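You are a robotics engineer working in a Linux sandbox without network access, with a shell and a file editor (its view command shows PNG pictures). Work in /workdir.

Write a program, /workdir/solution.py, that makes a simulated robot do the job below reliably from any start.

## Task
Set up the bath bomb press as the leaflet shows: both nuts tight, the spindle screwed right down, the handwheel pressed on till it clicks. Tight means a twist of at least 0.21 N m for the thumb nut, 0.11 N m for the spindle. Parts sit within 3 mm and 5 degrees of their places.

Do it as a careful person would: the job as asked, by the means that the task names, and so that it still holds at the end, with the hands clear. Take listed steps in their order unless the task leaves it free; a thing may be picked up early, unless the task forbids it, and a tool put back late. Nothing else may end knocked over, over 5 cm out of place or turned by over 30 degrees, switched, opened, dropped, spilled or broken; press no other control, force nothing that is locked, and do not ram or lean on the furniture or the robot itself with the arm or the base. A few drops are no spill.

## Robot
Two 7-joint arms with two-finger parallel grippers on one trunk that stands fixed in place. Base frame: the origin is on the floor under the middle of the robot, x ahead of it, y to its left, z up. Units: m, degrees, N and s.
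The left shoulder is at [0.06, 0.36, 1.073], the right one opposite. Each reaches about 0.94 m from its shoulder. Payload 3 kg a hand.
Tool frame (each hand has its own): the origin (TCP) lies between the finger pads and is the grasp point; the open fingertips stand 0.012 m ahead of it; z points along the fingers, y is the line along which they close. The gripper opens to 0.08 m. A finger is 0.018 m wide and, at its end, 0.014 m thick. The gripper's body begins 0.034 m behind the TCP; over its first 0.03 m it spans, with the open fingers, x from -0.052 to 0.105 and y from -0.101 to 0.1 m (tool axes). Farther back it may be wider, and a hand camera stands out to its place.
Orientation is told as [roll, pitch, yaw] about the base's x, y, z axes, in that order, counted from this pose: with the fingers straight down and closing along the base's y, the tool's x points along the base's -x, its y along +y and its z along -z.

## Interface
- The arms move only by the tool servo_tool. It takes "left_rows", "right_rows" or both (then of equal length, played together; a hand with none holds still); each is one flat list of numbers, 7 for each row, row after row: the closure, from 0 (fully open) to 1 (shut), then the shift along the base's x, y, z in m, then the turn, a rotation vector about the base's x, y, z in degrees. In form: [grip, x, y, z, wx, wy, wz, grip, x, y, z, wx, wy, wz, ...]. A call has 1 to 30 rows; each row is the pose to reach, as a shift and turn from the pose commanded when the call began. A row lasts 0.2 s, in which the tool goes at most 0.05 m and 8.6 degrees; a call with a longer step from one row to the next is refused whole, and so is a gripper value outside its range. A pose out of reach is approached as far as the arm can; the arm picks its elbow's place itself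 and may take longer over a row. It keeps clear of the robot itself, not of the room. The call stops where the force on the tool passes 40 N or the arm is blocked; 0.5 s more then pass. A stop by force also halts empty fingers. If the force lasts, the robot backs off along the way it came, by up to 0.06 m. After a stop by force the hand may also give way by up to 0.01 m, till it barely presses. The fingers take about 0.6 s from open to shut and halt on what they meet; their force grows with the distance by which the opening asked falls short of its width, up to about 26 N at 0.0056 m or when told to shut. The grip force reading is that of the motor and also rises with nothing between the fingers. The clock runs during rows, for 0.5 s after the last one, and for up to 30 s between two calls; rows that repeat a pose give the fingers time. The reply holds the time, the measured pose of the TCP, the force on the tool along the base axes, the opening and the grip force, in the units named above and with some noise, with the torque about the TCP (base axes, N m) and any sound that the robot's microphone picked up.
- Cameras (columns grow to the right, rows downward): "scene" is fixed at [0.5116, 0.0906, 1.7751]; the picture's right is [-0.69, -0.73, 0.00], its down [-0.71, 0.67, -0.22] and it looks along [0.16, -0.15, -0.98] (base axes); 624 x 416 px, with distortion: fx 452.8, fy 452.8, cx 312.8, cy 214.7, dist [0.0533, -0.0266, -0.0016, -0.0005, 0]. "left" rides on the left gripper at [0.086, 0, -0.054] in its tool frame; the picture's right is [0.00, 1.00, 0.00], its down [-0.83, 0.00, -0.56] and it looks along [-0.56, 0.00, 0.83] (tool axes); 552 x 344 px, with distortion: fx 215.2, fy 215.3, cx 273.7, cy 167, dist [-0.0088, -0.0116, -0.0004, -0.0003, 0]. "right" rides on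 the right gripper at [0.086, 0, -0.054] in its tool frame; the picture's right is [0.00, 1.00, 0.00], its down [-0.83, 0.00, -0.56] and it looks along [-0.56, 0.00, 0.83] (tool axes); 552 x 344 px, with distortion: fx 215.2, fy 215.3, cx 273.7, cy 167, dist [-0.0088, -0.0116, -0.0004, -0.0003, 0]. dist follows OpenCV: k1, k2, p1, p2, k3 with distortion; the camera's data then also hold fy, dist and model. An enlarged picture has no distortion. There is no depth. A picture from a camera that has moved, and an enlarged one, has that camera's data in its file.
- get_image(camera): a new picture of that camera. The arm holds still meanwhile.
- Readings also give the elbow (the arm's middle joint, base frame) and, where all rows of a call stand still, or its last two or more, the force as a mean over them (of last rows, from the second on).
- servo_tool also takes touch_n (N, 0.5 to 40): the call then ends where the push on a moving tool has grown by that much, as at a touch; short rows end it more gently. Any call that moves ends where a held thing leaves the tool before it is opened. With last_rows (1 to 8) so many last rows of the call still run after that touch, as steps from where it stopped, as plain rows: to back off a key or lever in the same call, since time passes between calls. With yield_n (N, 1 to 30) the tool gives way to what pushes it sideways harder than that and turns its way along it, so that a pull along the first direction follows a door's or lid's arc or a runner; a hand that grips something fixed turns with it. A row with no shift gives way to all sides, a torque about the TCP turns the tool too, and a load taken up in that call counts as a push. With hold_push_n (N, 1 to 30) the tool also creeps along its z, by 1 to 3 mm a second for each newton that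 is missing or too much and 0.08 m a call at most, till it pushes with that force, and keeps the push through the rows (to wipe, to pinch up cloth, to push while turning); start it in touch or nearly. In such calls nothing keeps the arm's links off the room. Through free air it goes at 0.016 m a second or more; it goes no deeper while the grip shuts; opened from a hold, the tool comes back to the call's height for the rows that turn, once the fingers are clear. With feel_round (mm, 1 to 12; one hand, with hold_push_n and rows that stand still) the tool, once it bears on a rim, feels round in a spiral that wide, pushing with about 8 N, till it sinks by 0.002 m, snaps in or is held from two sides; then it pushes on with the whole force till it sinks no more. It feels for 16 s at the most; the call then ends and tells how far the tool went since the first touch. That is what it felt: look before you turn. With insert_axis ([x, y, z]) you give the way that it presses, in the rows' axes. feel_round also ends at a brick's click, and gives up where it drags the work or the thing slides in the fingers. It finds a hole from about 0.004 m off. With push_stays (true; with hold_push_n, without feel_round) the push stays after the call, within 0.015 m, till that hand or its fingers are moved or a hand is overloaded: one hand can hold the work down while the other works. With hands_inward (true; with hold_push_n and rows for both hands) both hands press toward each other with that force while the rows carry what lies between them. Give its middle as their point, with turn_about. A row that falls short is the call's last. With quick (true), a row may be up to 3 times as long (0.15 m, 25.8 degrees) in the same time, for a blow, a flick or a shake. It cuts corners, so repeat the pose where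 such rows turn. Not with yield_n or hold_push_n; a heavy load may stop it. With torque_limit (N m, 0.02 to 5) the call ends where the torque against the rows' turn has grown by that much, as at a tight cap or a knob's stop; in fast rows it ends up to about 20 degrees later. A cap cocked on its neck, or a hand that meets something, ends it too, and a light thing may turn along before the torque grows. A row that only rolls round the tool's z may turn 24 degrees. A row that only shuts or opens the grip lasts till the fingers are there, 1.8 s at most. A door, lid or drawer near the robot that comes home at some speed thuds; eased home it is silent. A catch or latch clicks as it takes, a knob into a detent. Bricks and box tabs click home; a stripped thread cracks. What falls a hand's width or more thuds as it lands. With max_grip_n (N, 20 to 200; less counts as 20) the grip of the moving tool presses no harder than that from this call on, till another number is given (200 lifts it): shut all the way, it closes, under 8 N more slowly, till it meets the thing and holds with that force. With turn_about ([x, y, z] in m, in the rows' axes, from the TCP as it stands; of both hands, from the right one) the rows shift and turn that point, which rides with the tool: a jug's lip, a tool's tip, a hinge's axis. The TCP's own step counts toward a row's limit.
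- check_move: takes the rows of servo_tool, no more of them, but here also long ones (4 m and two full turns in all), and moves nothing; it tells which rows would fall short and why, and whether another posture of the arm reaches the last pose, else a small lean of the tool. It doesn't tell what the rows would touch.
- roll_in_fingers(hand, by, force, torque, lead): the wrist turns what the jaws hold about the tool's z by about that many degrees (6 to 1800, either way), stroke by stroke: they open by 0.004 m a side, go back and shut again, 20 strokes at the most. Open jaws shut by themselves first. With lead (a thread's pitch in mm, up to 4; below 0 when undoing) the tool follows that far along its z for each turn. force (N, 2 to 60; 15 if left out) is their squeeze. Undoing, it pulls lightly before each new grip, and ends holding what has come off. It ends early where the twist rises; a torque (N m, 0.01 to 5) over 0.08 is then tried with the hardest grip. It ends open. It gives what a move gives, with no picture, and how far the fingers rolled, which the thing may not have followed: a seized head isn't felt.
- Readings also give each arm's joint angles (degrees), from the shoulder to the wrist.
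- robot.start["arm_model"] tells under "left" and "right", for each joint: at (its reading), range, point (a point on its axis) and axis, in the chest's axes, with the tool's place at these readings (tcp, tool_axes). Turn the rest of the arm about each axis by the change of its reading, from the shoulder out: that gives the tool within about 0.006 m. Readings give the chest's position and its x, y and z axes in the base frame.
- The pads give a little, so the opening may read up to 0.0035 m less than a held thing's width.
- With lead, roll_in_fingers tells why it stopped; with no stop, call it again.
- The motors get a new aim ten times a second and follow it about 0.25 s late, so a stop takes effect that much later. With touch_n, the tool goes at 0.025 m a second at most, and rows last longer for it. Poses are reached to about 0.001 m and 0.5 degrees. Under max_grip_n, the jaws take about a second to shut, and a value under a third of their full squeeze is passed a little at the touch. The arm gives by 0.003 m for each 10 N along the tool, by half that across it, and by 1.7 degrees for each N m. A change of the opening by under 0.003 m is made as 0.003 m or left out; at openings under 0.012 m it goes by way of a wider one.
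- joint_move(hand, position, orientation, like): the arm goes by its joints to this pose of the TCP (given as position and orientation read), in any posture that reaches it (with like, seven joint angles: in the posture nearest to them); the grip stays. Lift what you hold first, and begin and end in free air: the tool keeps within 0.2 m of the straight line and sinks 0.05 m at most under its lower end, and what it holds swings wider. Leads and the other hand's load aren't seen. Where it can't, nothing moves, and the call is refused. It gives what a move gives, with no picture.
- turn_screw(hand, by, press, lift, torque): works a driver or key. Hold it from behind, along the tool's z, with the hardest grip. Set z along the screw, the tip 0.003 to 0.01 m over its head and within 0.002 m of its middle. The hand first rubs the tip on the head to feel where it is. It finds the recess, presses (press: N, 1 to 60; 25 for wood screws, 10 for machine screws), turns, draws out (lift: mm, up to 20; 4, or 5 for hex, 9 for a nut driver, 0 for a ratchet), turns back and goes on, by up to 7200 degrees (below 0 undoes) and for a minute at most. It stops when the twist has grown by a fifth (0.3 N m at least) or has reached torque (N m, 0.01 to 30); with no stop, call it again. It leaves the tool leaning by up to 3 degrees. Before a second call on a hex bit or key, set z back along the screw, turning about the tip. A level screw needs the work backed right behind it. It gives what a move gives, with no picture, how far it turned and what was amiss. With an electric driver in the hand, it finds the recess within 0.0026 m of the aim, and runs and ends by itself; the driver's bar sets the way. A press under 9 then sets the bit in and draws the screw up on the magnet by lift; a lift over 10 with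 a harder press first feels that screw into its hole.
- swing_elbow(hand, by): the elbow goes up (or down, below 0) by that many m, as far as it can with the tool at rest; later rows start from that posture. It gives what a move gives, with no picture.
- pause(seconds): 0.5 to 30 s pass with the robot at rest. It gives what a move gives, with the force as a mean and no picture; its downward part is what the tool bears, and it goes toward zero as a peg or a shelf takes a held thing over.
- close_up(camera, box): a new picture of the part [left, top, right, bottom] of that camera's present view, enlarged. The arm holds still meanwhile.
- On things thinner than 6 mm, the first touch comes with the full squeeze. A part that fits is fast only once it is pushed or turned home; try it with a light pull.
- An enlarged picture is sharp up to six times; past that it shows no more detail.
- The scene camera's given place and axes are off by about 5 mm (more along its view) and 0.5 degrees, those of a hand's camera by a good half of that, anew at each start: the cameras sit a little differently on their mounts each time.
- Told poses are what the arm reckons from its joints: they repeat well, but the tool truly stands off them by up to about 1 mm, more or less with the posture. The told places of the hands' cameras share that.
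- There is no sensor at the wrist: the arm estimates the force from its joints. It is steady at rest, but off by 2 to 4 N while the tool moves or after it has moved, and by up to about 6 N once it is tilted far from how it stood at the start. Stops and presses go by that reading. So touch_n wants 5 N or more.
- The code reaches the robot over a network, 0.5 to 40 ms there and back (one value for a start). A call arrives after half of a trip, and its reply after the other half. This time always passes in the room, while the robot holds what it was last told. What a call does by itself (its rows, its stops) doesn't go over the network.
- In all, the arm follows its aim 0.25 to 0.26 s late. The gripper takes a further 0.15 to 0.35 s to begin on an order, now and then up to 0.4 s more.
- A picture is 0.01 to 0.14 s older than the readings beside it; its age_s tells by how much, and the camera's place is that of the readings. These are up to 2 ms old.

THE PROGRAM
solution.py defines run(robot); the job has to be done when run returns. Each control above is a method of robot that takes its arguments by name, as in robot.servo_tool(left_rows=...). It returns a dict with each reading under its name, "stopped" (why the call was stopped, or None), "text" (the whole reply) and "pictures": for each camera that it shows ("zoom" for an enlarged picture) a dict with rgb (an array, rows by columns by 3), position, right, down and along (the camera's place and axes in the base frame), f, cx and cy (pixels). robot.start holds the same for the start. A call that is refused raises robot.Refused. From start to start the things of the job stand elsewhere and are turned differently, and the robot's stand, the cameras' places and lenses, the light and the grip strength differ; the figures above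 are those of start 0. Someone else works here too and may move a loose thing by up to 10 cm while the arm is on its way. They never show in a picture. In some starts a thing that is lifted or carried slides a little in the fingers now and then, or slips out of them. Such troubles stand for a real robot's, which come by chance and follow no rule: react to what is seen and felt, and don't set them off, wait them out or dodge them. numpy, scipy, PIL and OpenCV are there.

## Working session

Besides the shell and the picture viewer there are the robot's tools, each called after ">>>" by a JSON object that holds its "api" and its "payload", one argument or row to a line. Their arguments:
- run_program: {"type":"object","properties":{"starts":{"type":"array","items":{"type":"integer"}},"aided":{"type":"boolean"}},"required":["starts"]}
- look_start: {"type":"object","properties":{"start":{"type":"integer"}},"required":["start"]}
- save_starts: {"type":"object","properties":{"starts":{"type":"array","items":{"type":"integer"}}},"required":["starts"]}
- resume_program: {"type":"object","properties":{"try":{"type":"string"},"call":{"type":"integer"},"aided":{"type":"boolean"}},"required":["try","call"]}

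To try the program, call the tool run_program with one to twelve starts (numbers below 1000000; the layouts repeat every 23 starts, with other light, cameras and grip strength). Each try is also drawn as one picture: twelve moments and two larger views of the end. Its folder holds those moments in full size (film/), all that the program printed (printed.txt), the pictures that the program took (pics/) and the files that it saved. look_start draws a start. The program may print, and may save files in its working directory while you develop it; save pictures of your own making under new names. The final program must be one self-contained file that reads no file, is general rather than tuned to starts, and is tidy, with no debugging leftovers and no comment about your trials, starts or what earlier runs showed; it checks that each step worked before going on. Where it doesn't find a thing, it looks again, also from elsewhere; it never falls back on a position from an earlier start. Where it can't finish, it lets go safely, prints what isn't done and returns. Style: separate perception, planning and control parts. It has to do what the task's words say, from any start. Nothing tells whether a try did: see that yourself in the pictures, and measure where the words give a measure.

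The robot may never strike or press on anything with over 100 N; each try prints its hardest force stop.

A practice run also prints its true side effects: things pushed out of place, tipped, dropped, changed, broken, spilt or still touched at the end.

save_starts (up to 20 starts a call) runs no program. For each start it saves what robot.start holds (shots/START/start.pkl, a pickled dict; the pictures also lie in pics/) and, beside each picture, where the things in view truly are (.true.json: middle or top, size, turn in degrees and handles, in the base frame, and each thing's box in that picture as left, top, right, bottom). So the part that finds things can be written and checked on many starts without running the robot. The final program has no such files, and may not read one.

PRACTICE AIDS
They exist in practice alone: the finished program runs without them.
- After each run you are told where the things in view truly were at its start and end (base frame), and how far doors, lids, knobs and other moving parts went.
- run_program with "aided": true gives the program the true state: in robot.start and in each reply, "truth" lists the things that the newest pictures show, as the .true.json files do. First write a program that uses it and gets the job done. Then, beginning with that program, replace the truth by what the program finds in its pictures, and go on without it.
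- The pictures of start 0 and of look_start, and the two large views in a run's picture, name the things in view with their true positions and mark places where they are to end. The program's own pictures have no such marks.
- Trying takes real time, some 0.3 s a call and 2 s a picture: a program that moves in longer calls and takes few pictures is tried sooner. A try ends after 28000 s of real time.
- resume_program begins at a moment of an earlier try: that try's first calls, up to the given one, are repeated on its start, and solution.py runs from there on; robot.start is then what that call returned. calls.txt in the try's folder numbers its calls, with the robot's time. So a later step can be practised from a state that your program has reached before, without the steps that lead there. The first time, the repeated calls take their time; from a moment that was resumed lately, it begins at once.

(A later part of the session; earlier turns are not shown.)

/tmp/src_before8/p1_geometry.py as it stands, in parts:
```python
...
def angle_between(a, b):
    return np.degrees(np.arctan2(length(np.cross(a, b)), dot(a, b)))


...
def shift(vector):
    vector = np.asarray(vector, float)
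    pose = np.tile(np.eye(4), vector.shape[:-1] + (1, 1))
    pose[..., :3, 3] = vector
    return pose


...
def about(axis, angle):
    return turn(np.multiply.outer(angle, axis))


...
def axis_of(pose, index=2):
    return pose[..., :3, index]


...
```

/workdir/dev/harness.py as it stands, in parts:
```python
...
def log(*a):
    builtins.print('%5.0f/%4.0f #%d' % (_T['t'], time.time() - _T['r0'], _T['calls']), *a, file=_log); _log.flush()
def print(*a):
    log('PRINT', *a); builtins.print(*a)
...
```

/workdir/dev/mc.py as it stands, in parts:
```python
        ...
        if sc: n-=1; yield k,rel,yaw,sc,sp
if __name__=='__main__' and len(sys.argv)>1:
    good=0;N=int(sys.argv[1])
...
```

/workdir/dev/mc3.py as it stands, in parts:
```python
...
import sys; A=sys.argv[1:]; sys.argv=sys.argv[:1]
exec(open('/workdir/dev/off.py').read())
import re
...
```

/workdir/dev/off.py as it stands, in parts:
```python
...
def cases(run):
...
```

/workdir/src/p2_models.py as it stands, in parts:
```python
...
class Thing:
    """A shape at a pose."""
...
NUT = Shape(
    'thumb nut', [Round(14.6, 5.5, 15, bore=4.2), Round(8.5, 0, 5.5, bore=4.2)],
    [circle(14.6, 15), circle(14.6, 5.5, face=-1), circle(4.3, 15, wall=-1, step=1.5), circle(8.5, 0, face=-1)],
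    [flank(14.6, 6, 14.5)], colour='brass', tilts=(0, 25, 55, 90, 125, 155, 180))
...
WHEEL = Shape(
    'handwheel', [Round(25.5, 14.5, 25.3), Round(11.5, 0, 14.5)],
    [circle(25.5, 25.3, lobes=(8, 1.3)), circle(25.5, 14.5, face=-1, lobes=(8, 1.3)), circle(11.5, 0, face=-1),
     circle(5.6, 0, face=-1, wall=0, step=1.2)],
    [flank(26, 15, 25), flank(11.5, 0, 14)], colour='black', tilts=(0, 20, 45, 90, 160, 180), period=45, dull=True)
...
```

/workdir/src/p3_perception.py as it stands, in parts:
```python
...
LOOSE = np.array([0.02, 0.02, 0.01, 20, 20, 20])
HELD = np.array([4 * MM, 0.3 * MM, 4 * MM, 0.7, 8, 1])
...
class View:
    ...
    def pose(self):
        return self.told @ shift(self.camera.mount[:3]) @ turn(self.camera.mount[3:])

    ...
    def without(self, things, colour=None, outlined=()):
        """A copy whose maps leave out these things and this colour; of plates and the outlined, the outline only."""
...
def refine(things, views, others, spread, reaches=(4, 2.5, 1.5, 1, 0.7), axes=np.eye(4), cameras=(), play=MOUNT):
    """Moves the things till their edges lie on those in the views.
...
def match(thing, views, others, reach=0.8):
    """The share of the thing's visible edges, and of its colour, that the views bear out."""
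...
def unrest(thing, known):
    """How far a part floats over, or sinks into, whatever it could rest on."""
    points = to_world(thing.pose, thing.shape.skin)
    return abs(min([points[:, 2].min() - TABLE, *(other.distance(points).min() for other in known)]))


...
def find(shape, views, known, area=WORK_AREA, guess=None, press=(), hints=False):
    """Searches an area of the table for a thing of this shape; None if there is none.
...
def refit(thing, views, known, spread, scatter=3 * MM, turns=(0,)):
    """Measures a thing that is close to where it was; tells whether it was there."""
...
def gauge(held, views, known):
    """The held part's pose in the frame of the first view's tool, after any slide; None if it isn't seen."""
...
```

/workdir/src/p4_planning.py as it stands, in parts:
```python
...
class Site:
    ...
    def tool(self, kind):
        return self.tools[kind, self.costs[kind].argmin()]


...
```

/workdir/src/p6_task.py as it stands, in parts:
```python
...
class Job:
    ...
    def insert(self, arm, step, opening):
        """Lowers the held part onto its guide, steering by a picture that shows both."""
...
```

```bash
cd /workdir && sed -n 76,122p runs/060_start64/log.txt | cut -c1-330; cat src/p5_*.py
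```

```text
  367/ 570 #206    find  thumb nut [ 0.6235 -0.3182  0.7534] t90 e0.83 c0.95 n169 o45
  367/ 580 #206   plan thumb nut right cost 0.3 lean 7 w29/39 final False
  383/ 595 #211    refine in pick thumb nut [ 0.624  -0.3177  0.7536] t91 by [0.5 0.6 0.2] e0.85 c0.95 n87 o46 [array([-0.53,  0.15,  0.09, -0.01, -0.05, -0.01]), array([-0.15,  0.36, -0.08, -0.04, -0.01,  0.  ])]
  388/ 601 #213     take p [ 0.6181 -0.3179  0.7592] lean 6.9 open 0.0273 bottom 13.7
  398/ 618 #218      . servo_tool {'touch_n': 7} stopped in row 10 (right hand): force changed by as much as was asked; cp now lies on the row's line, as far along as the tool got
  398/ 618 #218     creep touched True p [ 0.7074 -0.2916  0.769 ] lean 4.6 open 0.0273 bottom 26.2 short [ 0.4  0.7 -3. ]
  409/ 631 #226    find  thumb nut [ 0.7077 -0.2879  0.7647] t89 e0.67 c0.94 n168 o47
  409/ 631 #226   plan thumb nut right cost 2.6 lean 29 w29/39 final True
  418/ 641 #231    refine in pick thumb nut [ 0.7079 -0.2878  0.7649] t90 by [0.3 0.1 0.2] e0.64 c1.00 n76 o48 [array([-0.47,  0.43,  0.04, -0.03, -0.04, -0.01]), array([-0.22,  0.05,  0.07, -0.01, -0.03,  0.  ])]
  422/ 645 #233     take p [ 0.7087 -0.2787  0.7702] lean 29.8 open 0.0273 bottom 24.8
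  430/ 658 #236   JM [25.400000000000002, 38.42840207627715, 0, 84.2, 25.9, 51.4, -94.6] [3.7, 43.3, 15.4, 82.5, 45.3, 58.1, -103.4]
  433/ 665 #240    refine in measure_grip stand [ 0.6775 -0.0307  0.8221] t0 by [-0.3  0.2 -0. ] e0.70 c1.00 n22 o49 
  442/ 678 #245    refine in steadied stand [ 0.6775 -0.0307  0.8221] t0 by [0. 0. 0.] e0.45 c1.00 n78 o50 [array([ 0.2 , -0.55, -0.03,  0.01, -0.  ,  0.1 ])]
  442/ 678 #245    gauge thumb nut [ 0.7451 -0.0026  0.9268] t2 e0.64 c0.94 n141 slid [-0.4  0.   1.4] [ 0.   1.6 -0. ] o51
  446/ 687 #249     creep touched False p [ 0.7455 -0.0105  0.9084] lean 61.6 open 0.0273 bottom 151.7 short [ 0.2  0.3 -0.1]
  461/ 703 #258    refit True thumb nut [ 0.7444 -0.0035  0.8963] t2 e0.83 c0.83 n162 o52
  461/ 703 #258   sits True [0.2888 1.791  2.1001]
  467/ 709 #263    refine in tighten thumb nut [ 0.7443 -0.0035  0.8967] t2 by [-0.1 -0.1  0.4] e0.81 c0.73 n81 o53 
  524/ 829 #268      . roll_in_fingers {'hand': 'right', 'by': 720, 'force': 15, 'torque': 0.3, 'lead': 1.25} fingers rolled: 720.0 | strokes: 6
  525/ 831 #269     screw (False, 720.0) p [ 0.7449 -0.004   0.9023] lean 0.8 open 0.0445 [22.1, 52.5, 8.9, 63.6, -8.5, 63.8, -27.3]
  525/ 831 #270    refine in tighten thumb nut [ 0.744  -0.0035  0.8947] t2 by [-0.2  0.1  0.2] e0.74 c0.93 n82 o54 
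  557/ 900 #274      . roll_in_fingers {'hand': 'right', 'by': 360, 'force': 15, 'torque': 0.3, 'lead': 1.25} fingers rolled: 360.0 | strokes: 4
  558/ 901 #275     screw (False, 360.0) p [ 0.7439 -0.0044  0.9011] lean 0.4 open 0.0424 [21.3, 53.3, 10.1, 62.4, -8.7, 65.4, -26.4]
  558/ 902 #276    refine in tighten thumb nut [ 0.7441 -0.0038  0.8935] t2 by [ 0.  -0.3 -1. ] e0.74 c0.88 n75 o55 
  590/ 972 #280      . roll_in_fingers {'hand': 'right', 'by': 360, 'force': 15, 'torque': 0.3, 'lead': 1.25} fingers rolled: 360.0 | strokes: 4
  591/ 973 #281     screw (False, 360.0) p [ 0.7446 -0.0034  0.9013] lean 0.4 open 0.0424 [21.2, 53.3, 10.6, 62.6, -9.7, 64.9, -26.1]
  591/ 974 #282    refine in tighten thumb nut [ 0.7441 -0.0039  0.8925] t2 by [-0.  -0.1 -1.1] e0.75 c0.90 n75 o56 
  623/1046 #286      . roll_in_fingers {'hand': 'right', 'by': 360, 'force': 15, 'torque': 0.28, 'lead': 1.25} fingers rolled: 360.0 | strokes: 4
  624/1047 #287     screw (False, 360.0) p [ 0.7444 -0.0034  0.9015] lean 0.3 open 0.0424 [20.9, 53.6, 11.0, 61.9, -9.8, 65.6, -26.0]
  624/1047 #288    refine in tighten thumb nut [ 0.7438 -0.0037  0.8913] t2 by [-0.3  0.2 -1.2] e0.74 c0.88 n75 o57 
  656/1117 #292      . roll_in_fingers {'hand': 'right', 'by': 360, 'force': 15, 'torque': 0.26, 'lead': 1.25} fingers rolled: 360.0 | strokes: 4
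  657/1118 #293     screw (False, 360.0) p [ 0.7449 -0.0033  0.9018] lean 0.6 open 0.0424 [20.9, 53.9, 11.1, 61.2, -9.7, 66.3, -25.5]
  657/1119 #294    refine in tighten thumb nut [ 0.7439 -0.0038  0.89  ] t2 by [ 0.2 -0.1 -1.3] e0.75 c0.89 n73 o58 
  672/1155 #298      . roll_in_fingers {'hand': 'right', 'by': 360, 'force': 15, 'torque': 0.26, 'lead': 1.25} fingers rolled: 11.0 | strokes: 2 | stopped: the twist at the wrist rose to the torque asked for
  673/1157 #299     screw (True, 11.0) p [ 0.7443 -0.0032  0.9032] lean 0.2 open 0.0424 [21.0, 53.2, 10.7, 62.4, -9.2, 65.2, -22.5]
  684/1167 #306    refit True thumb nut [ 0.7443 -0.0031  0.8888] t2 e0.77 c0.77 n149 o59
  684/1167 #306   sits False [ 0.3667 -5.679   2.1028]
  684/1167 #306 PRINT Trouble: the thumb nut is not right down.
  694/1176 #314    refit True stand [ 0.6784 -0.0308  0.8221] t0 e0.80 c0.79 n490 o60
  694/1176 #314   find_stand fitted 4
  704/1185 #319    refit True thumb nut [ 0.7443 -0.0029  0.8892] t2 e0.80 c0.84 n149 o61
  704/1185 #319   sits False [ 0.8464 -5.3028  2.0675]
  713/1194 #325    find  thumb nut [ 0.672  -0.2462  0.757 ] t1 e0.85 c0.88 n161 o62
  713/1196 #325   plan thumb nut right cost 0.7 lean 6 w29/39 final True
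  720/1202 #329    refine in pick thumb nut [ 0.6716 -0.2459  0.7567] t2 by [-0.3  0.4 -0.4] e0.85 c0.68 n81 o63 [array([ 0.11, -0.42, -0.07,  0.03,  0.01,  0.  ]), array([ 0.07,  0.17,  0.03, -0.02,  0.01,  0.  ])]
  725/1206 #331     take p [ 0.6718 -0.2465  0.7686] lean 6.1 open 0.0291 bottom 9.2
  734/1221 #336    refine in measure_grip stand [ 0.679  -0.0298  0.8222] t0 by [0.6 1.  0. ] e0.73 c1.00 n22 o64 
# ======================================================================================
# Control
# ======================================================================================

ROWS_PER_CALL = 24
ELBOW_ROOM, ELBOW_DRIFT_PER_ROW, ELBOW_DRIFT_PER_DEGREE = 0.095, 0.01, 0.004
FREE_PACE, CARRYING_PACE = 0.035, 0.022
TOUCH = 9


class Trouble(Exception):
    """Something went otherwise than planned; the step has to be looked at afresh."""


class Arm:
    """One arm with its gripper and camera. held is the part in its fingers, in the tool frame."""

    def __init__(self, robot, hand):
        self.robot, self.hand, self.camera = robot, hand, Camera()
        self.closure, self.held_width, self.heard = 0.0, 0.0, ''
        self.held = self.dropped = None
        self.wall = NEAREST_WALL
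        self.read(robot.start)
        picture = robot.start['pictures'][hand]
        self.lens = View(picture, Camera(), self.tool, self.opening)
        self.mount = relative(self.tool, self.lens.told)

    def read(self, reply):
        names = 'position', 'orientation', 'opening', 'joint angles'
        position, angles, self.opening, self.joints = (reply[f'{self.hand}_{name}'] for name in names)
        roll, pitch, yaw = angles
        self.tool = shift(position) @ about(Z, yaw) @ about(Y, pitch) @ about(X, roll) @ DOWN
        self.heard += str(reply.get('heard') or '')
        return reply

    @property
    def part(self):
        """The held part in the base frame."""
        return Thing(self.held.shape, self.tool @ self.held.pose)

    @property
    def empty(self):
        return self.opening < self.held_width - max(4 * MM, 0.3 * self.held_width)

    @property
    def parked(self):
        return length(origin(self.tool) - origin(parking(self.hand))) < 0.02

    def play(self, tools, **options):
        """Runs through these tool poses; tells why the robot stopped, if it did."""
        for first in range(0, len(tools), ROWS_PER_CALL):
            rows = [float(value) for tool in tools[first:first + ROWS_PER_CALL]
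                    for value in (self.closure, *(origin(tool) - origin(self.tool)), *turn_between(self.tool, tool))]
            stopped = self.read(self.robot.servo_tool(**{f'{self.hand}_rows': rows}, **options))['stopped']
            if self.held and ('left the tool' in (stopped or '') or self.empty):
                self.dropped, self.held = self.part, None
                raise Trouble(f'the {self.dropped.shape.name} slipped out of the fingers')
            if stopped:
                return stopped
        return None

    def raise_elbow(self, tolerance=2):
        """Brings the elbow back into the upright plane through the shoulder and the wrist, in free air."""
        base, lean, twist, *rest = self.joints
        if abs(twist) > tolerance:
            angles = Rotation.from_matrix((self.tool @ DOWN)[:3, :3]).as_euler('xyz', degrees=True)
            like = [base + twist, float(lean * np.cos(np.radians(twist))), 0, *rest]
            with contextlib.suppress(self.robot.Refused):
                self.read(self.robot.joint_move(
                    hand=self.hand, position=origin(self.tool).tolist(), orientation=angles.tolist(), like=like))

    def sweep(self, tools):
        """Runs through poses where nothing should be in the way; backs off if something is."""
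        start, stopped = self.tool, self.play(tools)
        if stopped:
            self.play(leg(self.hand, self.tool, start, 0.01, 3)[:4])
            raise Trouble(f'the {self.hand} arm stopped: {stopped}')

    def follow(self, tools):
        """Sweeps through these poses, and makes up what it falls short of the last one."""
        goal = tools[-1]
        self.sweep(tools)
        if length(origin(goal) - origin(self.tool)) > 5 * MM:
            self.sweep(leg(self.hand, self.tool, goal, 0.01))
        if length(origin(goal) - origin(self.tool)) > 8 * MM:
            raise Trouble(f'the {self.hand} arm fell short of its aim')

    def cruise(self, tools):
        """Follows poses through free air; the nearer the elbow comes to the wall, the sooner it is set right."""
        while len(tools):
            gaps = posture(self.hand, tools).spine[:, -1, 1] - self.wall - ELBOW_ROOM
            drifts = ELBOW_DRIFT_PER_DEGREE * abs(self.joints[2]) + ELBOW_DRIFT_PER_ROW * np.arange(len(tools))
            count = max(3, np.cumprod(gaps > drifts).sum())
            self.follow(tools[:count])
            self.raise_elbow(2 if gaps.min() < 0.08 else 12)
            tools = tools[count:]

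    def creep(self, goal, touch=TOUCH):
        """Goes slowly toward a pose, slowest at the end; tells whether it touched something."""
        tools = leg(self.hand, self.tool, goal, 2 * MM, 1)
        return bool(self.play(np.concatenate([tools[1:-6:2], tools[-6:]]), touch_n=touch))

    def settle(self, goal):
        """Goes to a pose close by, and corrects what it misses."""
        for _ in range(3):
            if length(origin(goal) - origin(self.tool)) < 0.25 * MM and length(turn_between(self.tool, goal)) < 0.3:
                return
            self.follow(leg(self.hand, self.tool, goal, 6 * MM, 3))

    def nudge(self, vector, step=0.01):
        self.follow(leg(self.hand, self.tool, shift(vector) @ self.tool, step))

    def travel(self, goal, things):
        """Goes up, across and down to a pose, feeling its way where the room gets tight."""
        corners = route(self.hand, self.tool, goal, self.opening, things, self.held)
        if corners is None:
            raise Trouble(f'there is no clear path for the {self.hand} arm')
        pace = CARRYING_PACE if self.held else FREE_PACE
        self.cruise(np.concatenate([leg(self.hand, a, b, pace) for a, b in zip([self.tool, *corners], corners[:-1])]))
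        if length(origin(goal) - origin(self.tool)) > 2 * MM:
            descent = leg(self.hand, self.tool, goal, 0.015)
            clear = np.cumprod(np.min(room(self.hand, descent, self.opening, things, 0.02, self.held), 0) > 0.015).sum()
            if clear:
                self.follow(descent[:clear])
            if clear < len(descent) and self.creep(goal):
                raise Trouble(f'the {self.hand} hand met something on its way down')

    def set_opening(self, opening):
        self.closure = float(np.clip(1 - opening / FULL_OPENING, 0, 1))
        if abs(opening - self.opening) > MM:
            self.play([self.tool] * 3)

    def take(self, part, width):
        self.set_opening(0)
        if not 0.55 * width - MM < self.opening < width + 5 * MM:
            raise Trouble(f'the fingers missed the {part.shape.name}')
        self.held, self.held_width = Thing(part.shape, relative(self.tool, part.pose)), self.opening

    def release(self, opening):
        self.held = None
        self.set_opening(opening)

    def push_down(self, force, **options):
        self.play([self.tool] * 15, hold_push_n=force, insert_axis=[0, 0, -1], **options)

    def screw(self, degrees, lead, torque):
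        """Turns what is in the fingers and unwinds the wrist; tells whether the torque was met, and the turn made."""
        wrist, opening = self.joints[-1], self.opening
        reply = self.read(self.robot.roll_in_fingers(hand=self.hand, by=degrees, force=15, torque=torque, lead=lead))
        stopped = reply['stopped'] or ''
        self.closure = float(np.clip(1 - self.opening / FULL_OPENING, 0, 1))
        if self.opening < 0.01 or 'force passed' in stopped:
            self.set_opening(opening)
            raise Trouble('the fingers lost their hold while turning')
        self.sweep(self.tool @ about(Z, SIDES[self.hand] * spaced(0, self.joints[-1] - wrist, 8)))
        return 'torque' in stopped, abs(reply.get('fingers rolled') or 0)

    def look(self, point=None, radius=1.0):
        """An enlarged picture of the room round a point, or of all that the camera sees."""
        size = np.array(self.lens.rgb.shape[1::-1], float)
        self.lens.told = self.tool @ self.mount
        middle, half = size / 2, size / 2 - 1
        if point is not None:
            middle = self.lens.project(point)[0]
            half = half * np.clip(radius * self.lens.scale(point) / half[1], 0.18, 1)
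        middle = np.clip(middle, half, size - half)
        box = [int(value) for value in (*(middle - half), *(middle + half))]
        picture = self.robot.close_up(camera=self.hand, box=box)['pictures']['zoom']
        return View(picture, self.camera, self.tool, self.opening)
```

```bash
cd /workdir/runs/060_start64 && python3 -c "
import cv2,numpy as np,glob
ims=[cv2.imread(glob.glob('o%03d_*'%k)[0]) for k in (52,59,61)]
ims.append(np.hstack([cv2.imread(glob.glob('o%03d_*'%k)[0]) for k in (54,58)]))
cv2.imwrite('/tmp/m.png',np.vstack(ims))"
```

```text
(no output)
```

View /tmp/m.png

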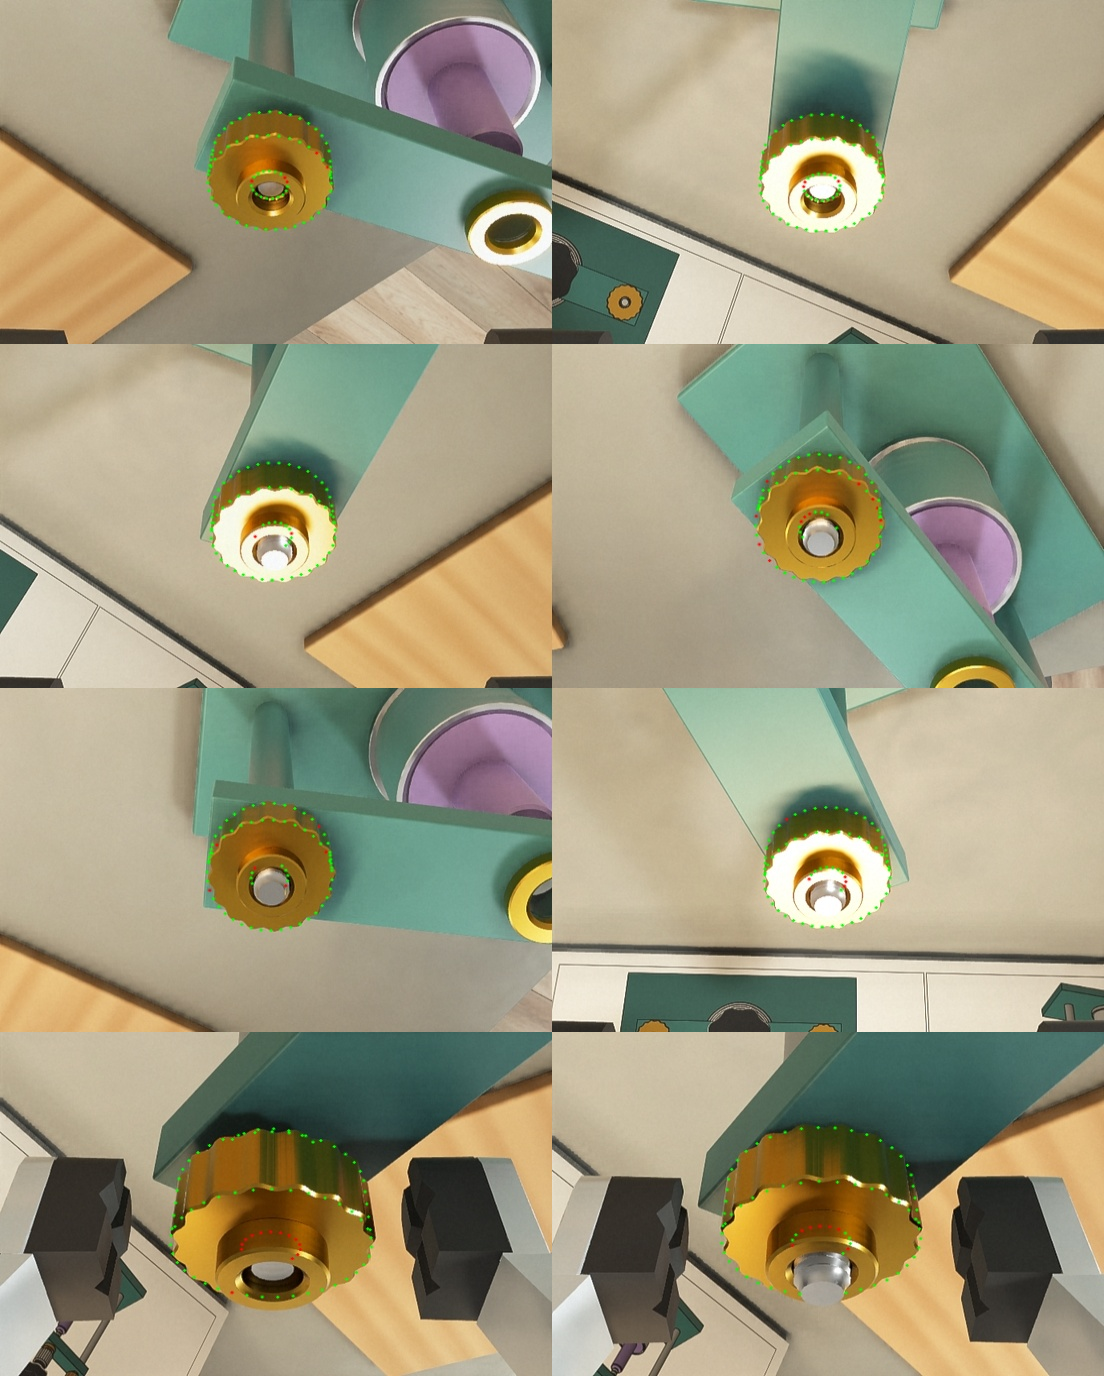

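```bash
cd /workdir && cat src/p2_*.py | sed -n 1,260p | grep -v '^$' | sed -n 130,240p; cat runs/060_start64/printed.txt | tail -30 | cut -c1-260
```

```text
     *(line((x, -96, 2), (x, -30, 184), Z, -Y, 10) for x in (-210, 210))], period=360)
TABLE_EDGE = Shape('table edge', [Block(-30, 0, (0, 30, -500, 500))], [line((0, -500, 0), (0, 500, 0), Z, -X, 12)])
WALL = Shape('wall', [Block(0, 800, (-900, 700, -100, 0))], [line((30, 0, 0), (650, 0, 0), Z, Y, 12)])
FINGER = Shape('finger', [Block(-8, 12.5, (-9, 9, 0, 15), (-9, 9, 0, 14)),
                          Block(-34, -8, (-10.5, 10.5, 11, 27), (-9, 9, 0, 15))])
PALM = Shape('palm', [Block(-100, -34, (-32, 32, -101, 101), (-20, 20, -101, 101)),
                      Block(-78, -34, (66, 106, -20, 20)), Block(-112, -78, (20, 70, -15, 15), (55, 100, -15, 15)),
                      Block(-82, -38, (-52, -25, -16, 16)), Round(46, -160, -100),
                      Block(-150, -115, (-25, 25, 40, 85))])
LINK = Shape('link', [Round(65, -65, 65)])
def fingers(tool, opening):
    return [Thing(FINGER, tool @ about(Z, side) @ shift(opening / 2 * Y)) for side in (0, 180)]
Trouble: the thumb nut is not right down.
Trouble: the thumb nut would not go in.
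Trouble: the thumb nut would not go in.
Trouble: the thumb nut would not go in.
Trouble: the thumb nut would not go in.
Trouble: the thumb nut would not go in.
Not done: first thumb nut tight, second thumb nut tight, spindle screwed down, handwheel pressed on.
```

```bash
cd /workdir/runs/060_start64 && python3 -c "
import cv2,numpy as np,glob
r=lambda k: cv2.imread(glob.glob('o%03d_*'%k)[0])
ims=[r(45),r(47),np.hstack([r(46)[:,:552],r(48)[:,:552]]),r(51)]
cv2.imwrite('/tmp/m.png',np.vstack(ims))"; cd /workdir; sed -n 1,150p src/p2_*.py
```

```text
# ======================================================================================
# Models: solids and edges of the parts, in millimetres from the middle of their base
# ======================================================================================

TABLE = 0.74
WORK_AREA, BACK_AREA = (0.50, 1.02, -0.75, 0.75), (0.90, 1.25, -0.45, 0.45)
NEAREST_WALL = -0.5


def circle(radius, z, face=1, wall=1, x=0, lobes=(0, 0), step=2.5):
    """An edge as points, tangents and the normals of the two faces that meet there."""
    angle = spaced(0, 360, min(30, np.degrees(step / radius)))
    out, along = toward(angle), toward(angle + 90)
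    count, depth = lobes
    phase = np.radians(count * angle)[:, None]
    tangents = unit(radius * along - depth * count * np.sin(phase) * out)
    points = x * X + (radius + depth * np.cos(phase)) * out + z * Z
    return np.stack([points * MM, tangents, np.tile(face * Z, (len(out), 1)), wall * np.cross(tangents, Z)], 1)


def line(start, end, first, second, step):
    start, end = np.array(start, float), np.array(end, float)
    along = unit(end - start)
    return np.array([[(start + s * along) * MM, along, first, second] for s in spaced(0, length(end - start), step)])


def rectangle(half_x, half_y, z, face=1, x=0, step=5):
    corners = np.array([(-1, -1, 1), (1, -1, 1), (1, 1, 1), (-1, 1, 1)]) * (half_x, half_y, z) + x * X
    return np.vstack([line(corners[k - 1], corners[k], face * Z, np.cross(unit(corners[k] - corners[k - 1]), Z), step)
                      for k in range(4)])


def flank(radius, low, high, x=0, step=2.5):
    """The outline of a cylinder's side, as rows of a point on the axis and the radius."""
    return MM * np.array([(x, 0, z, radius) for z in spaced(low, high, step)])


class Shape:
    """What a kind of thing looks like and how much room it takes.

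    tilts: the leans at which it may be found, the usual one first; None for things that always lie flat.
    period: the turn about z after which it looks the same; 0 for round things.
    dull: only its outline shows, not its creases.
    grain: ridges that help to spot it, though their exact places aren't known.
    """

    def __init__(self, name, solids, edges=(), flanks=(), colour=None, tilts=None, period=0, dull=False, grain=()):
        self.name, self.solids, self.colour = name, solids, colour
        self.tilts, self.period, self.dull = tilts, period, dull
        self.edges = np.vstack([np.zeros((0, 4, 3)), *edges])
        self.flanks = np.vstack([np.zeros((0, 4)), *flanks])
        every = max(1, (len(self.edges) + 2 * len(self.flanks)) // 80)
        self.rough = np.vstack([self.edges[::every], *grain]), self.flanks[::every]
        corners = np.vstack([solid.skin(0.05)[0] for solid in solids])
        self.centre = (corners.min(0) + corners.max(0)) / 2
        self.radius = length(corners - self.centre).max()
        self.skin = np.vstack([solid.skin(max(6 * MM, self.radius / 10))[0] for solid in solids])
        self.body = solids[0].skin(self.radius / 3)

    def distance(self, points):
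        return np.min([solid.distance(points) for solid in self.solids], 0)

    def outline(self, eyes, rough=False):
        """For each eye: the edge points, their tangents, and which of them face it."""
        edges, flanks = self.rough if rough else (self.edges, self.flanks)
        points, tangents, first, second = np.moveaxis(edges, 1, 0)
        facing = [eyes @ normals.T > dot(normals, points) for normals in (first, second)]
        facing = facing[0] ^ facing[1] if self.dull else facing[0] | facing[1]
        middles, radii = flanks[:, :3], flanks[:, 3:]
        level = (eyes[:, None] - middles) * (1, 1, 0)
        cosine = np.minimum(radii / (length(level)[..., None] + 1e-9), 1)
        near = middles + radii * cosine * unit(level)
        aside = radii * np.sqrt(1 - cosine ** 2) * np.cross(Z, unit(level))
        points = np.concatenate([np.broadcast_to(points, (len(eyes), *points.shape)), near + aside, near - aside], 1)
        tangents = np.vstack([tangents, np.tile(Z, (2 * len(middles), 1))])
        return points, tangents, np.hstack([facing, np.ones((len(eyes), 2 * len(middles)), bool)])


class Thing:
    """A shape at a pose."""

    def __init__(self, shape, pose):
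        self.shape, self.pose = shape, pose

    @property
    def centre(self):
        return to_world(self.pose, self.shape.centre)

    def distance(self, points):
        return self.shape.distance(to_local(self.pose, points))

    def hides(self, points, eye):
        points, eye = to_local(self.pose, points), to_local(self.pose, eye)
        ray = unit(eye - points)
        close = length(np.cross(self.shape.centre - points, ray)) < self.shape.radius
        hidden = np.zeros(len(points), bool)
        if close.any():
            hidden[close] = np.any([solid.hides(points[close], eye, 0.5 * MM) for solid in self.shape.solids], 0)
        return hidden


POSTS = (-72, 72)
STAND = Shape(
    'stand',
    [Block(0, 12.3, (-100, 100, -55, 55)), Round(31.5, 12.3, 19.4, bore=26),
     *(Round(7, 12.3, 135, x=x) for x in POSTS), *(Round(4, 135, 164.5, x=x) for x in POSTS)],
    [rectangle(100, 55, 12.3), circle(31.5, 19.3), circle(26, 19.3, wall=-1),
     *(circle(radius, z, x=x, step=2) for x in POSTS for radius, z in ((7, 135), (3, 165)))],
    [*(flank(7, 45, 135, x, step=4) for x in POSTS), *(flank(4, 136, 163, x, step=2) for x in POSTS)],
    colour='teal', period=180)
CUP = Shape(
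    'cup', [Round(25.5, 0, 31, bore=23), Round(23, 0, 5)],
    [circle(25.5, 0, face=-1), circle(25.3, 31.3), circle(23, 32, wall=-1)], [flank(25.5, 1, 30)],
    colour='pink', tilts=(0, 20, 70, 90, 110, 160, 180))
SLEEVE = Shape(
    'sleeve', [Round(29.5, 0, 57, bore=26)],
    [circle(29.5, 0, face=-1), circle(29.4, 57.5), circle(26, 56.7, wall=-1)], [flank(29.5, 1, 56, step=4)],
    tilts=(0, 18, 75, 90))
PLUNGER = Shape(
    'plunger', [Round(25.5, 0, 31.5), Round(11, 31.5, 72.5)],
    [circle(25.5, 0, face=-1), circle(25.5, 31.5), circle(10.4, 73, step=2)], [flank(25.5, 1, 30), flank(11, 33, 71)],
    colour='purple', tilts=(0, 18, 70, 90, 110))
CROSSBAR = Shape(
    'crossbar', [Block(0, 12, (-87, 87, -15, 15)), Round(11.8, 12, 16.4, bore=6.2)],
    [rectangle(87, 15, 12), rectangle(87, 15, 0, face=-1), circle(11.8, 16.2, step=2),
     circle(6.2, 16.8, wall=-1, step=2), *(circle(4.5, 12, wall=-1, x=x, step=2) for x in POSTS)],
    colour='teal', tilts=(0,), period=180)
NUT = Shape(
    'thumb nut', [Round(14.6, 5.5, 15, bore=4.2), Round(8.5, 0, 5.5, bore=4.2)],
    [circle(14.6, 15), circle(14.6, 5.5, face=-1), circle(4.3, 15, wall=-1, step=1.5), circle(8.5, 0, face=-1)],
    [flank(14.6, 6, 14.5)], colour='brass', tilts=(0, 25, 55, 90, 125, 155, 180))
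SPINDLE = Shape(
    'spindle', [Round(13.8, 36, 52), Round(5.7, 0.5, 36), Round(5, 52, 63.5)],
    [circle(13.8, 36, face=-1), circle(13.8, 52), circle(4.4, 64), circle(4.4, 0, face=-1)],
    [flank(5.5, 1, 35, step=2), flank(13.8, 36, 52, step=2), flank(5, 52, 63, step=2)], tilts=(90, 60, 75, 105),
    grain=[*(line(13.8 * out + 39 * Z, 13.8 * out + 49 * Z, out, out, 5) for out in toward(np.arange(0, 360, 30))),
           *(circle(5, z, face=0)[::2] for z in range(4, 34, 4))])
WHEEL = Shape(
    'handwheel', [Round(25.5, 14.5, 25.3), Round(11.5, 0, 14.5)],
    [circle(25.5, 25.3, lobes=(8, 1.3)), circle(25.5, 14.5, face=-1, lobes=(8, 1.3)), circle(11.5, 0, face=-1),
     circle(5.6, 0, face=-1, wall=0, step=1.2)],
    [flank(26, 15, 25), flank(11.5, 0, 14)], colour='black', tilts=(0, 20, 45, 90, 160, 180), period=45, dull=True)
BOARD = Shape(
    'board', [Block(0, 10, (-115, 115, -120, 120))], [rectangle(115, 120, 9.5, step=8)], colour='wood', period=180)
RAILS = Shape('rails', [Block(10, 20, (x - 4, x + 4, -26, 26)) for x in (-45, 45)])
RAIL_HEIGHT = 0.010
HOLDER = Shape('holder', [Round(13.5, 10, 50)], [circle(13.5, 50), circle(6.5, 50, wall=-1)], colour='wood')
HOLDER_ON_BOARD = shift([-0.055, 0.080, 0])
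PLATES = (BOARD.solids[0], STAND.solids[0])
LEAFLET = Shape(
```

View /tmp/m.png

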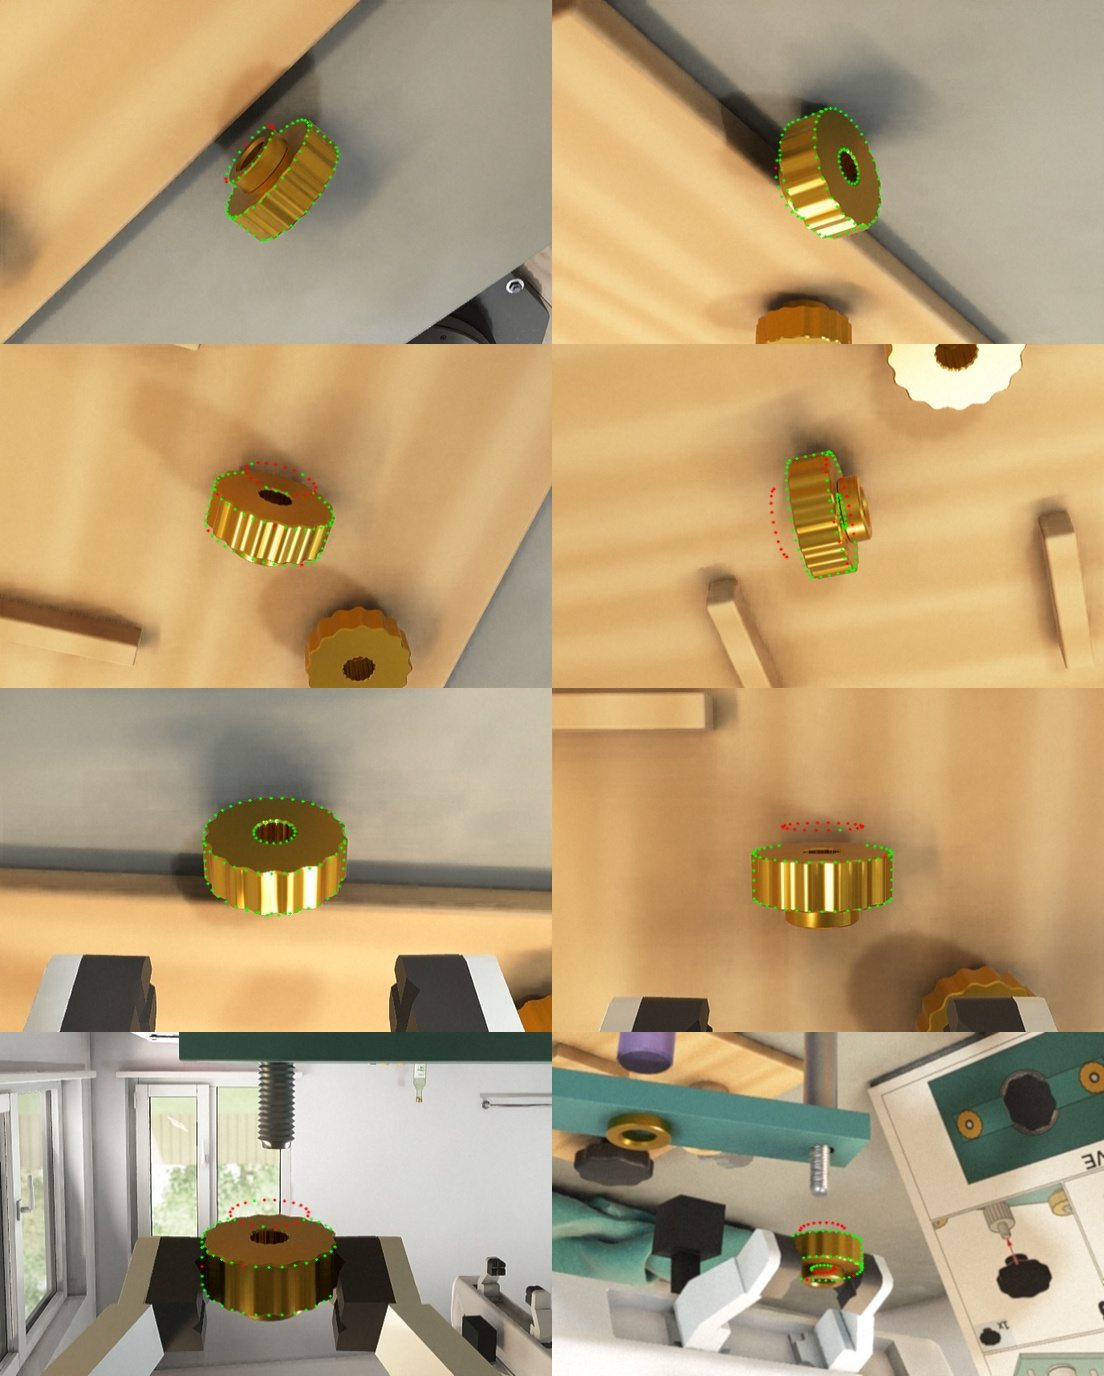

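```bash
cd /workdir && cat > /tmp/a.py <<'E'
import sys; sys.path.insert(0,'dev')
from off import *
import off
C=cases('060_start64')
c=[c for c in C if c['o']==47][0]
print(c['kind'],c['args'])
V=c['V']()
om=off.merit
def m(t,f,v):
    r=om(t,f,v); print('  ',t.centre,axis_of(t.pose),f,'merit %.2f'%r,'unrest %.1f'%(unrest(t,c['K'])*1000)); return r
off.merit=m
r=find(c['S'],V,c['K'],*c['args'])
print(r.centre,axis_of(r.pose))
E
python3 /tmp/a.py
```

```text
find [(np.float64(0.6676499874339077), np.float64(0.7476499874339078), np.float64(-0.32477007814041003), np.float64(-0.24477007814041005)), array([[-0.005 ,  1.    ,  0.0019,  0.7076],
       [ 0.2064,  0.0029, -0.9785, -0.2774],
       [-0.9785, -0.0045, -0.2064,  0.7662],
       [ 0.    ,  0.    ,  0.    ,  1.    ]]), ()]
   [ 0.7074 -0.2844  0.7657] [ 0.0289 -0.9766 -0.2132] Match(edges=np.float64(0.5341503817405084), colour=np.float64(0.7700824153584402), count=169) merit 1.74 unrest 0.6
   [ 0.7057 -0.2869  0.7588] [ 0.3398 -0.2109  0.9165] Match(edges=np.float64(0.46821289941384836), colour=np.float64(0.6300580637419925), count=170) merit 0.89 unrest 0.8
   [ 0.7088 -0.2813  0.76  ] [-0.3961  0.0846 -0.9143] Match(edges=np.float64(0.4423876937635262), colour=np.float64(0.6455696202531646), count=165) merit 0.54 unrest 2.3
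   [ 0.7058 -0.2885  0.7675] [ 0.4938 -0.0633 -0.8673] Match(edges=np.float64(0.4918916714336637), colour=np.float64(0.5645694027052206), count=174) merit 1.21 unrest 4.4
   [ 0.7101 -0.2869  0.7598] [-0.6604 -0.2166  0.7189] Match(edges=np.float64(0.48258212641650666), colour=np.float64(0.6153846153846154), count=163) merit 1.05 unrest 1.2
   [ 0.7082 -0.2888  0.7625] [-0.431   0.1686  0.8865] Match(edges=np.float64(0.46314696957454354), colour=np.float64(0.5735294117647058), count=160) merit 0.80 unrest 2.5
   [ 0.7074 -0.2882  0.7644] [ 0.0482  0.9988 -0.0095] Match(edges=np.float64(0.669028240136761), colour=np.float64(0.9383103166883057), count=168) merit 3.49 unrest 0.5
[ 0.7077 -0.2879  0.7647] [0.0072 0.9999 0.0119]
```

```bash
cd /workdir && nproc && ls runs/*/cases.pkl | wc -l && du -sh runs && cat > dev/flip.py <<'E'
import sys; sys.path.insert(0,'/workdir/dev')
from off import *
import off
from multiprocessing import Pool
def one(run):
    out=[]
    try: C=cases(run)
    except Exception as e: return out
    for c in C:
        if c['S'] not in (NUT,WHEEL): continue
        try:
            V=c['V'](); log=[]
            om=merit
            def m(t,f,v):
                r=om(t,f,v); log.append((r,t.pose.copy(),f)); return r
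            off.merit=m
            if c['kind']=='find':
                if len(c['args'])<2: continue
                r=find(c['S'],V,c['K'],*c['args'][:2]); p=r and r.pose; sp,ax=LOOSE,np.eye(4); V=[v.without(c['K']) for v in V]
            elif c['kind']=='refit':
                t=Thing(c['S'],c['pose']); p=t.pose if refit(t,V,c['K'],LOOSE) else None; sp,ax=LOOSE,np.eye(4)
            else:
                p=gauge(Thing(c['S'],c['pose']),V,c['K']); p=None if p is None else V[0].tool@p; sp,ax=HELD,V[0].tool
            if p is None: continue
            d=c['S'].solids[0]; ms=[]
            for k in range(3):
                t=Thing(c['S'],p); refine([t],V,c['K'],sp,np.array([0.6,0.4,0.3,0.2,0.15,0.12])*5,ax); f=match(t,V,c['K'],5/6); ms.append(om(t,f,V))
                if k==0: tilt=angle_between(axis_of(t.pose),Z)
                p=t.pose@shift((d.low+d.high)*Z)@about(X,180)
            out.append((c['kind'],c['shape'],run,c['o'],len(V),round(tilt),np.round(ms,2).tolist()))
        except Exception as e: print(run,c['o'],repr(e))
    return out
if __name__=='__main__':
    runs=sorted(f.split('/')[-2] for f in glob.glob('/workdir/runs/*/cases.pkl') if f.split('/')[-2]>='040')
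    R=sum(Pool(os.cpu_count()).map(one,runs,1),[]); pickle.dump(R,open('/tmp/flip.pkl','wb'))
    for kind in('find','refit','gauge'):
        for s in('thumb nut','handwheel'):
            r=sorted((x for x in R if x[:2]==(kind,s)),key=lambda x:x[-1][0]-x[-1][1]); print(kind,s,len(r),np.percentile([x[-1][0]-x[-1][1] for x in r],[5,25,50,90]))
            for x in r[:6]: print('   ',x)
E
time python3 dev/flip.py
```

```text
2
92
6.6G	runs
find thumb nut 131 [1.95  2.185 2.3   2.49 ]
    ('find', 'thumb nut', '060_start64', 47, 2, 91, [3.44, 4.85, 3.45])
    ('find', 'thumb nut', '049_start50', 60, 2, 57, [5.47, 4.01, 5.47])
    ('find', 'thumb nut', '054_start49', 57, 2, 1, [6.12, 4.36, 6.14])
    ('find', 'thumb nut', '060_start66', 51, 2, 1, [3.87, 2.01, 3.73])
    ('find', 'thumb nut', '045_start27', 250, 2, 56, [5.6, 3.73, 5.6])
    ('find', 'thumb nut', '060_start41', 51, 2, 90, [5.2, 3.32, 5.2])
find handwheel 65 [3.214 3.46  3.59  4.044]
    ('find', 'handwheel', '054_start60', 88, 2, 3, [4.09, 1.17, 4.08])
    ('find', 'handwheel', '054_start49', 101, 2, 3, [4.07, 0.89, 4.14])
    ('find', 'handwheel', '060_start66', 95, 2, 42, [3.68, 0.5, 3.66])
    ('find', 'handwheel', '049_start50', 85, 2, 2, [3.91, 0.7, 3.91])
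    ('find', 'handwheel', '045_start37', 322, 2, 2, [4.47, 1.24, 4.47])
    ('find', 'handwheel', '060_start40', 90, 2, 2, [3.81, 0.56, 3.81])
refit thumb nut 197 [1.106 1.44  1.6   1.988]
    ('refit', 'thumb nut', '060_start64', 113, 2, 1, [4.9, 5.35, 4.95])
    ('refit', 'thumb nut', '060_start64', 87, 2, 2, [4.62, 5.0, 4.62])
    ('refit', 'thumb nut', '060_start64', 74, 2, 2, [4.74, 5.0, 4.75])
    ('refit', 'thumb nut', '060_start64', 100, 2, 1, [4.24, 4.42, 4.29])
    ('refit', 'thumb nut', '060_start64', 59, 2, 2, [4.57, 4.57, 4.56])
    ('refit', 'thumb nut', '060_start64', 61, 2, 3, [4.82, 4.81, 4.81])
refit handwheel 110 [2.9645 3.145  3.245  3.43  ]
    ('refit', 'handwheel', '043_start12', 90, 2, 1, [4.35, 1.55, 4.34])
    ('refit', 'handwheel', '054_start70', 87, 2, 3, [4.04, 1.24, 4.04])
    ('refit', 'handwheel', '054_start52', 85, 2, 3, [4.22, 1.39, 4.23])
    ('refit', 'handwheel', '046_start30', 339, 2, 2, [3.61, 0.69, 3.61])
    ('refit', 'handwheel', '048_start47', 381, 2, 3, [4.19, 1.26, 4.19])
    ('refit', 'handwheel', '060_start123', 94, 2, 3, [4.03, 1.07, 3.99])
gauge thumb nut 131 [0.785 1.16  1.48  2.15 ]
    ('gauge', 'thumb nut', '060_start64', 51, 2, 1, [2.53, 4.4, 2.45])
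    ('gauge', 'thumb nut', '049_start53', 62, 2, 1, [2.71, 2.4, 2.69])
    ('gauge', 'thumb nut', '046_start38', 267, 2, 3, [1.42, 0.93, 1.38])
    ('gauge', 'thumb nut', '048_start35', 222, 2, 1, [2.93, 2.42, 2.91])
    ('gauge', 'thumb nut', '060_start100', 60, 2, 0, [2.47, 1.73, 2.48])
    ('gauge', 'thumb nut', '060_start39', 72, 2, 1, [3.14, 2.39, 3.09])
gauge handwheel 55 [2.237 2.745 3.08  3.714]
    ('gauge', 'handwheel', '047_start31', 303, 2, 1, [2.82, 1.01, 2.92])
    ('gauge', 'handwheel', '045_start23', 331, 2, 1, [2.31, 0.28, 2.78])
    ('gauge', 'handwheel', '047_start54', 387, 2, 1, [3.03, 0.94, 2.92])
    ('gauge', 'handwheel', '046_start25', 349, 2, 1, [1.93, -0.37, 1.97])
    ('gauge', 'handwheel', '054_start57', 94, 2, 1, [2.29, -0.04, 2.35])
    ('gauge', 'handwheel', '060_start44', 89, 2, 1, [2.32, -0.05, 2.24])
real	2m55.860s
user	5m24.714s
sys	0m3.193s
```

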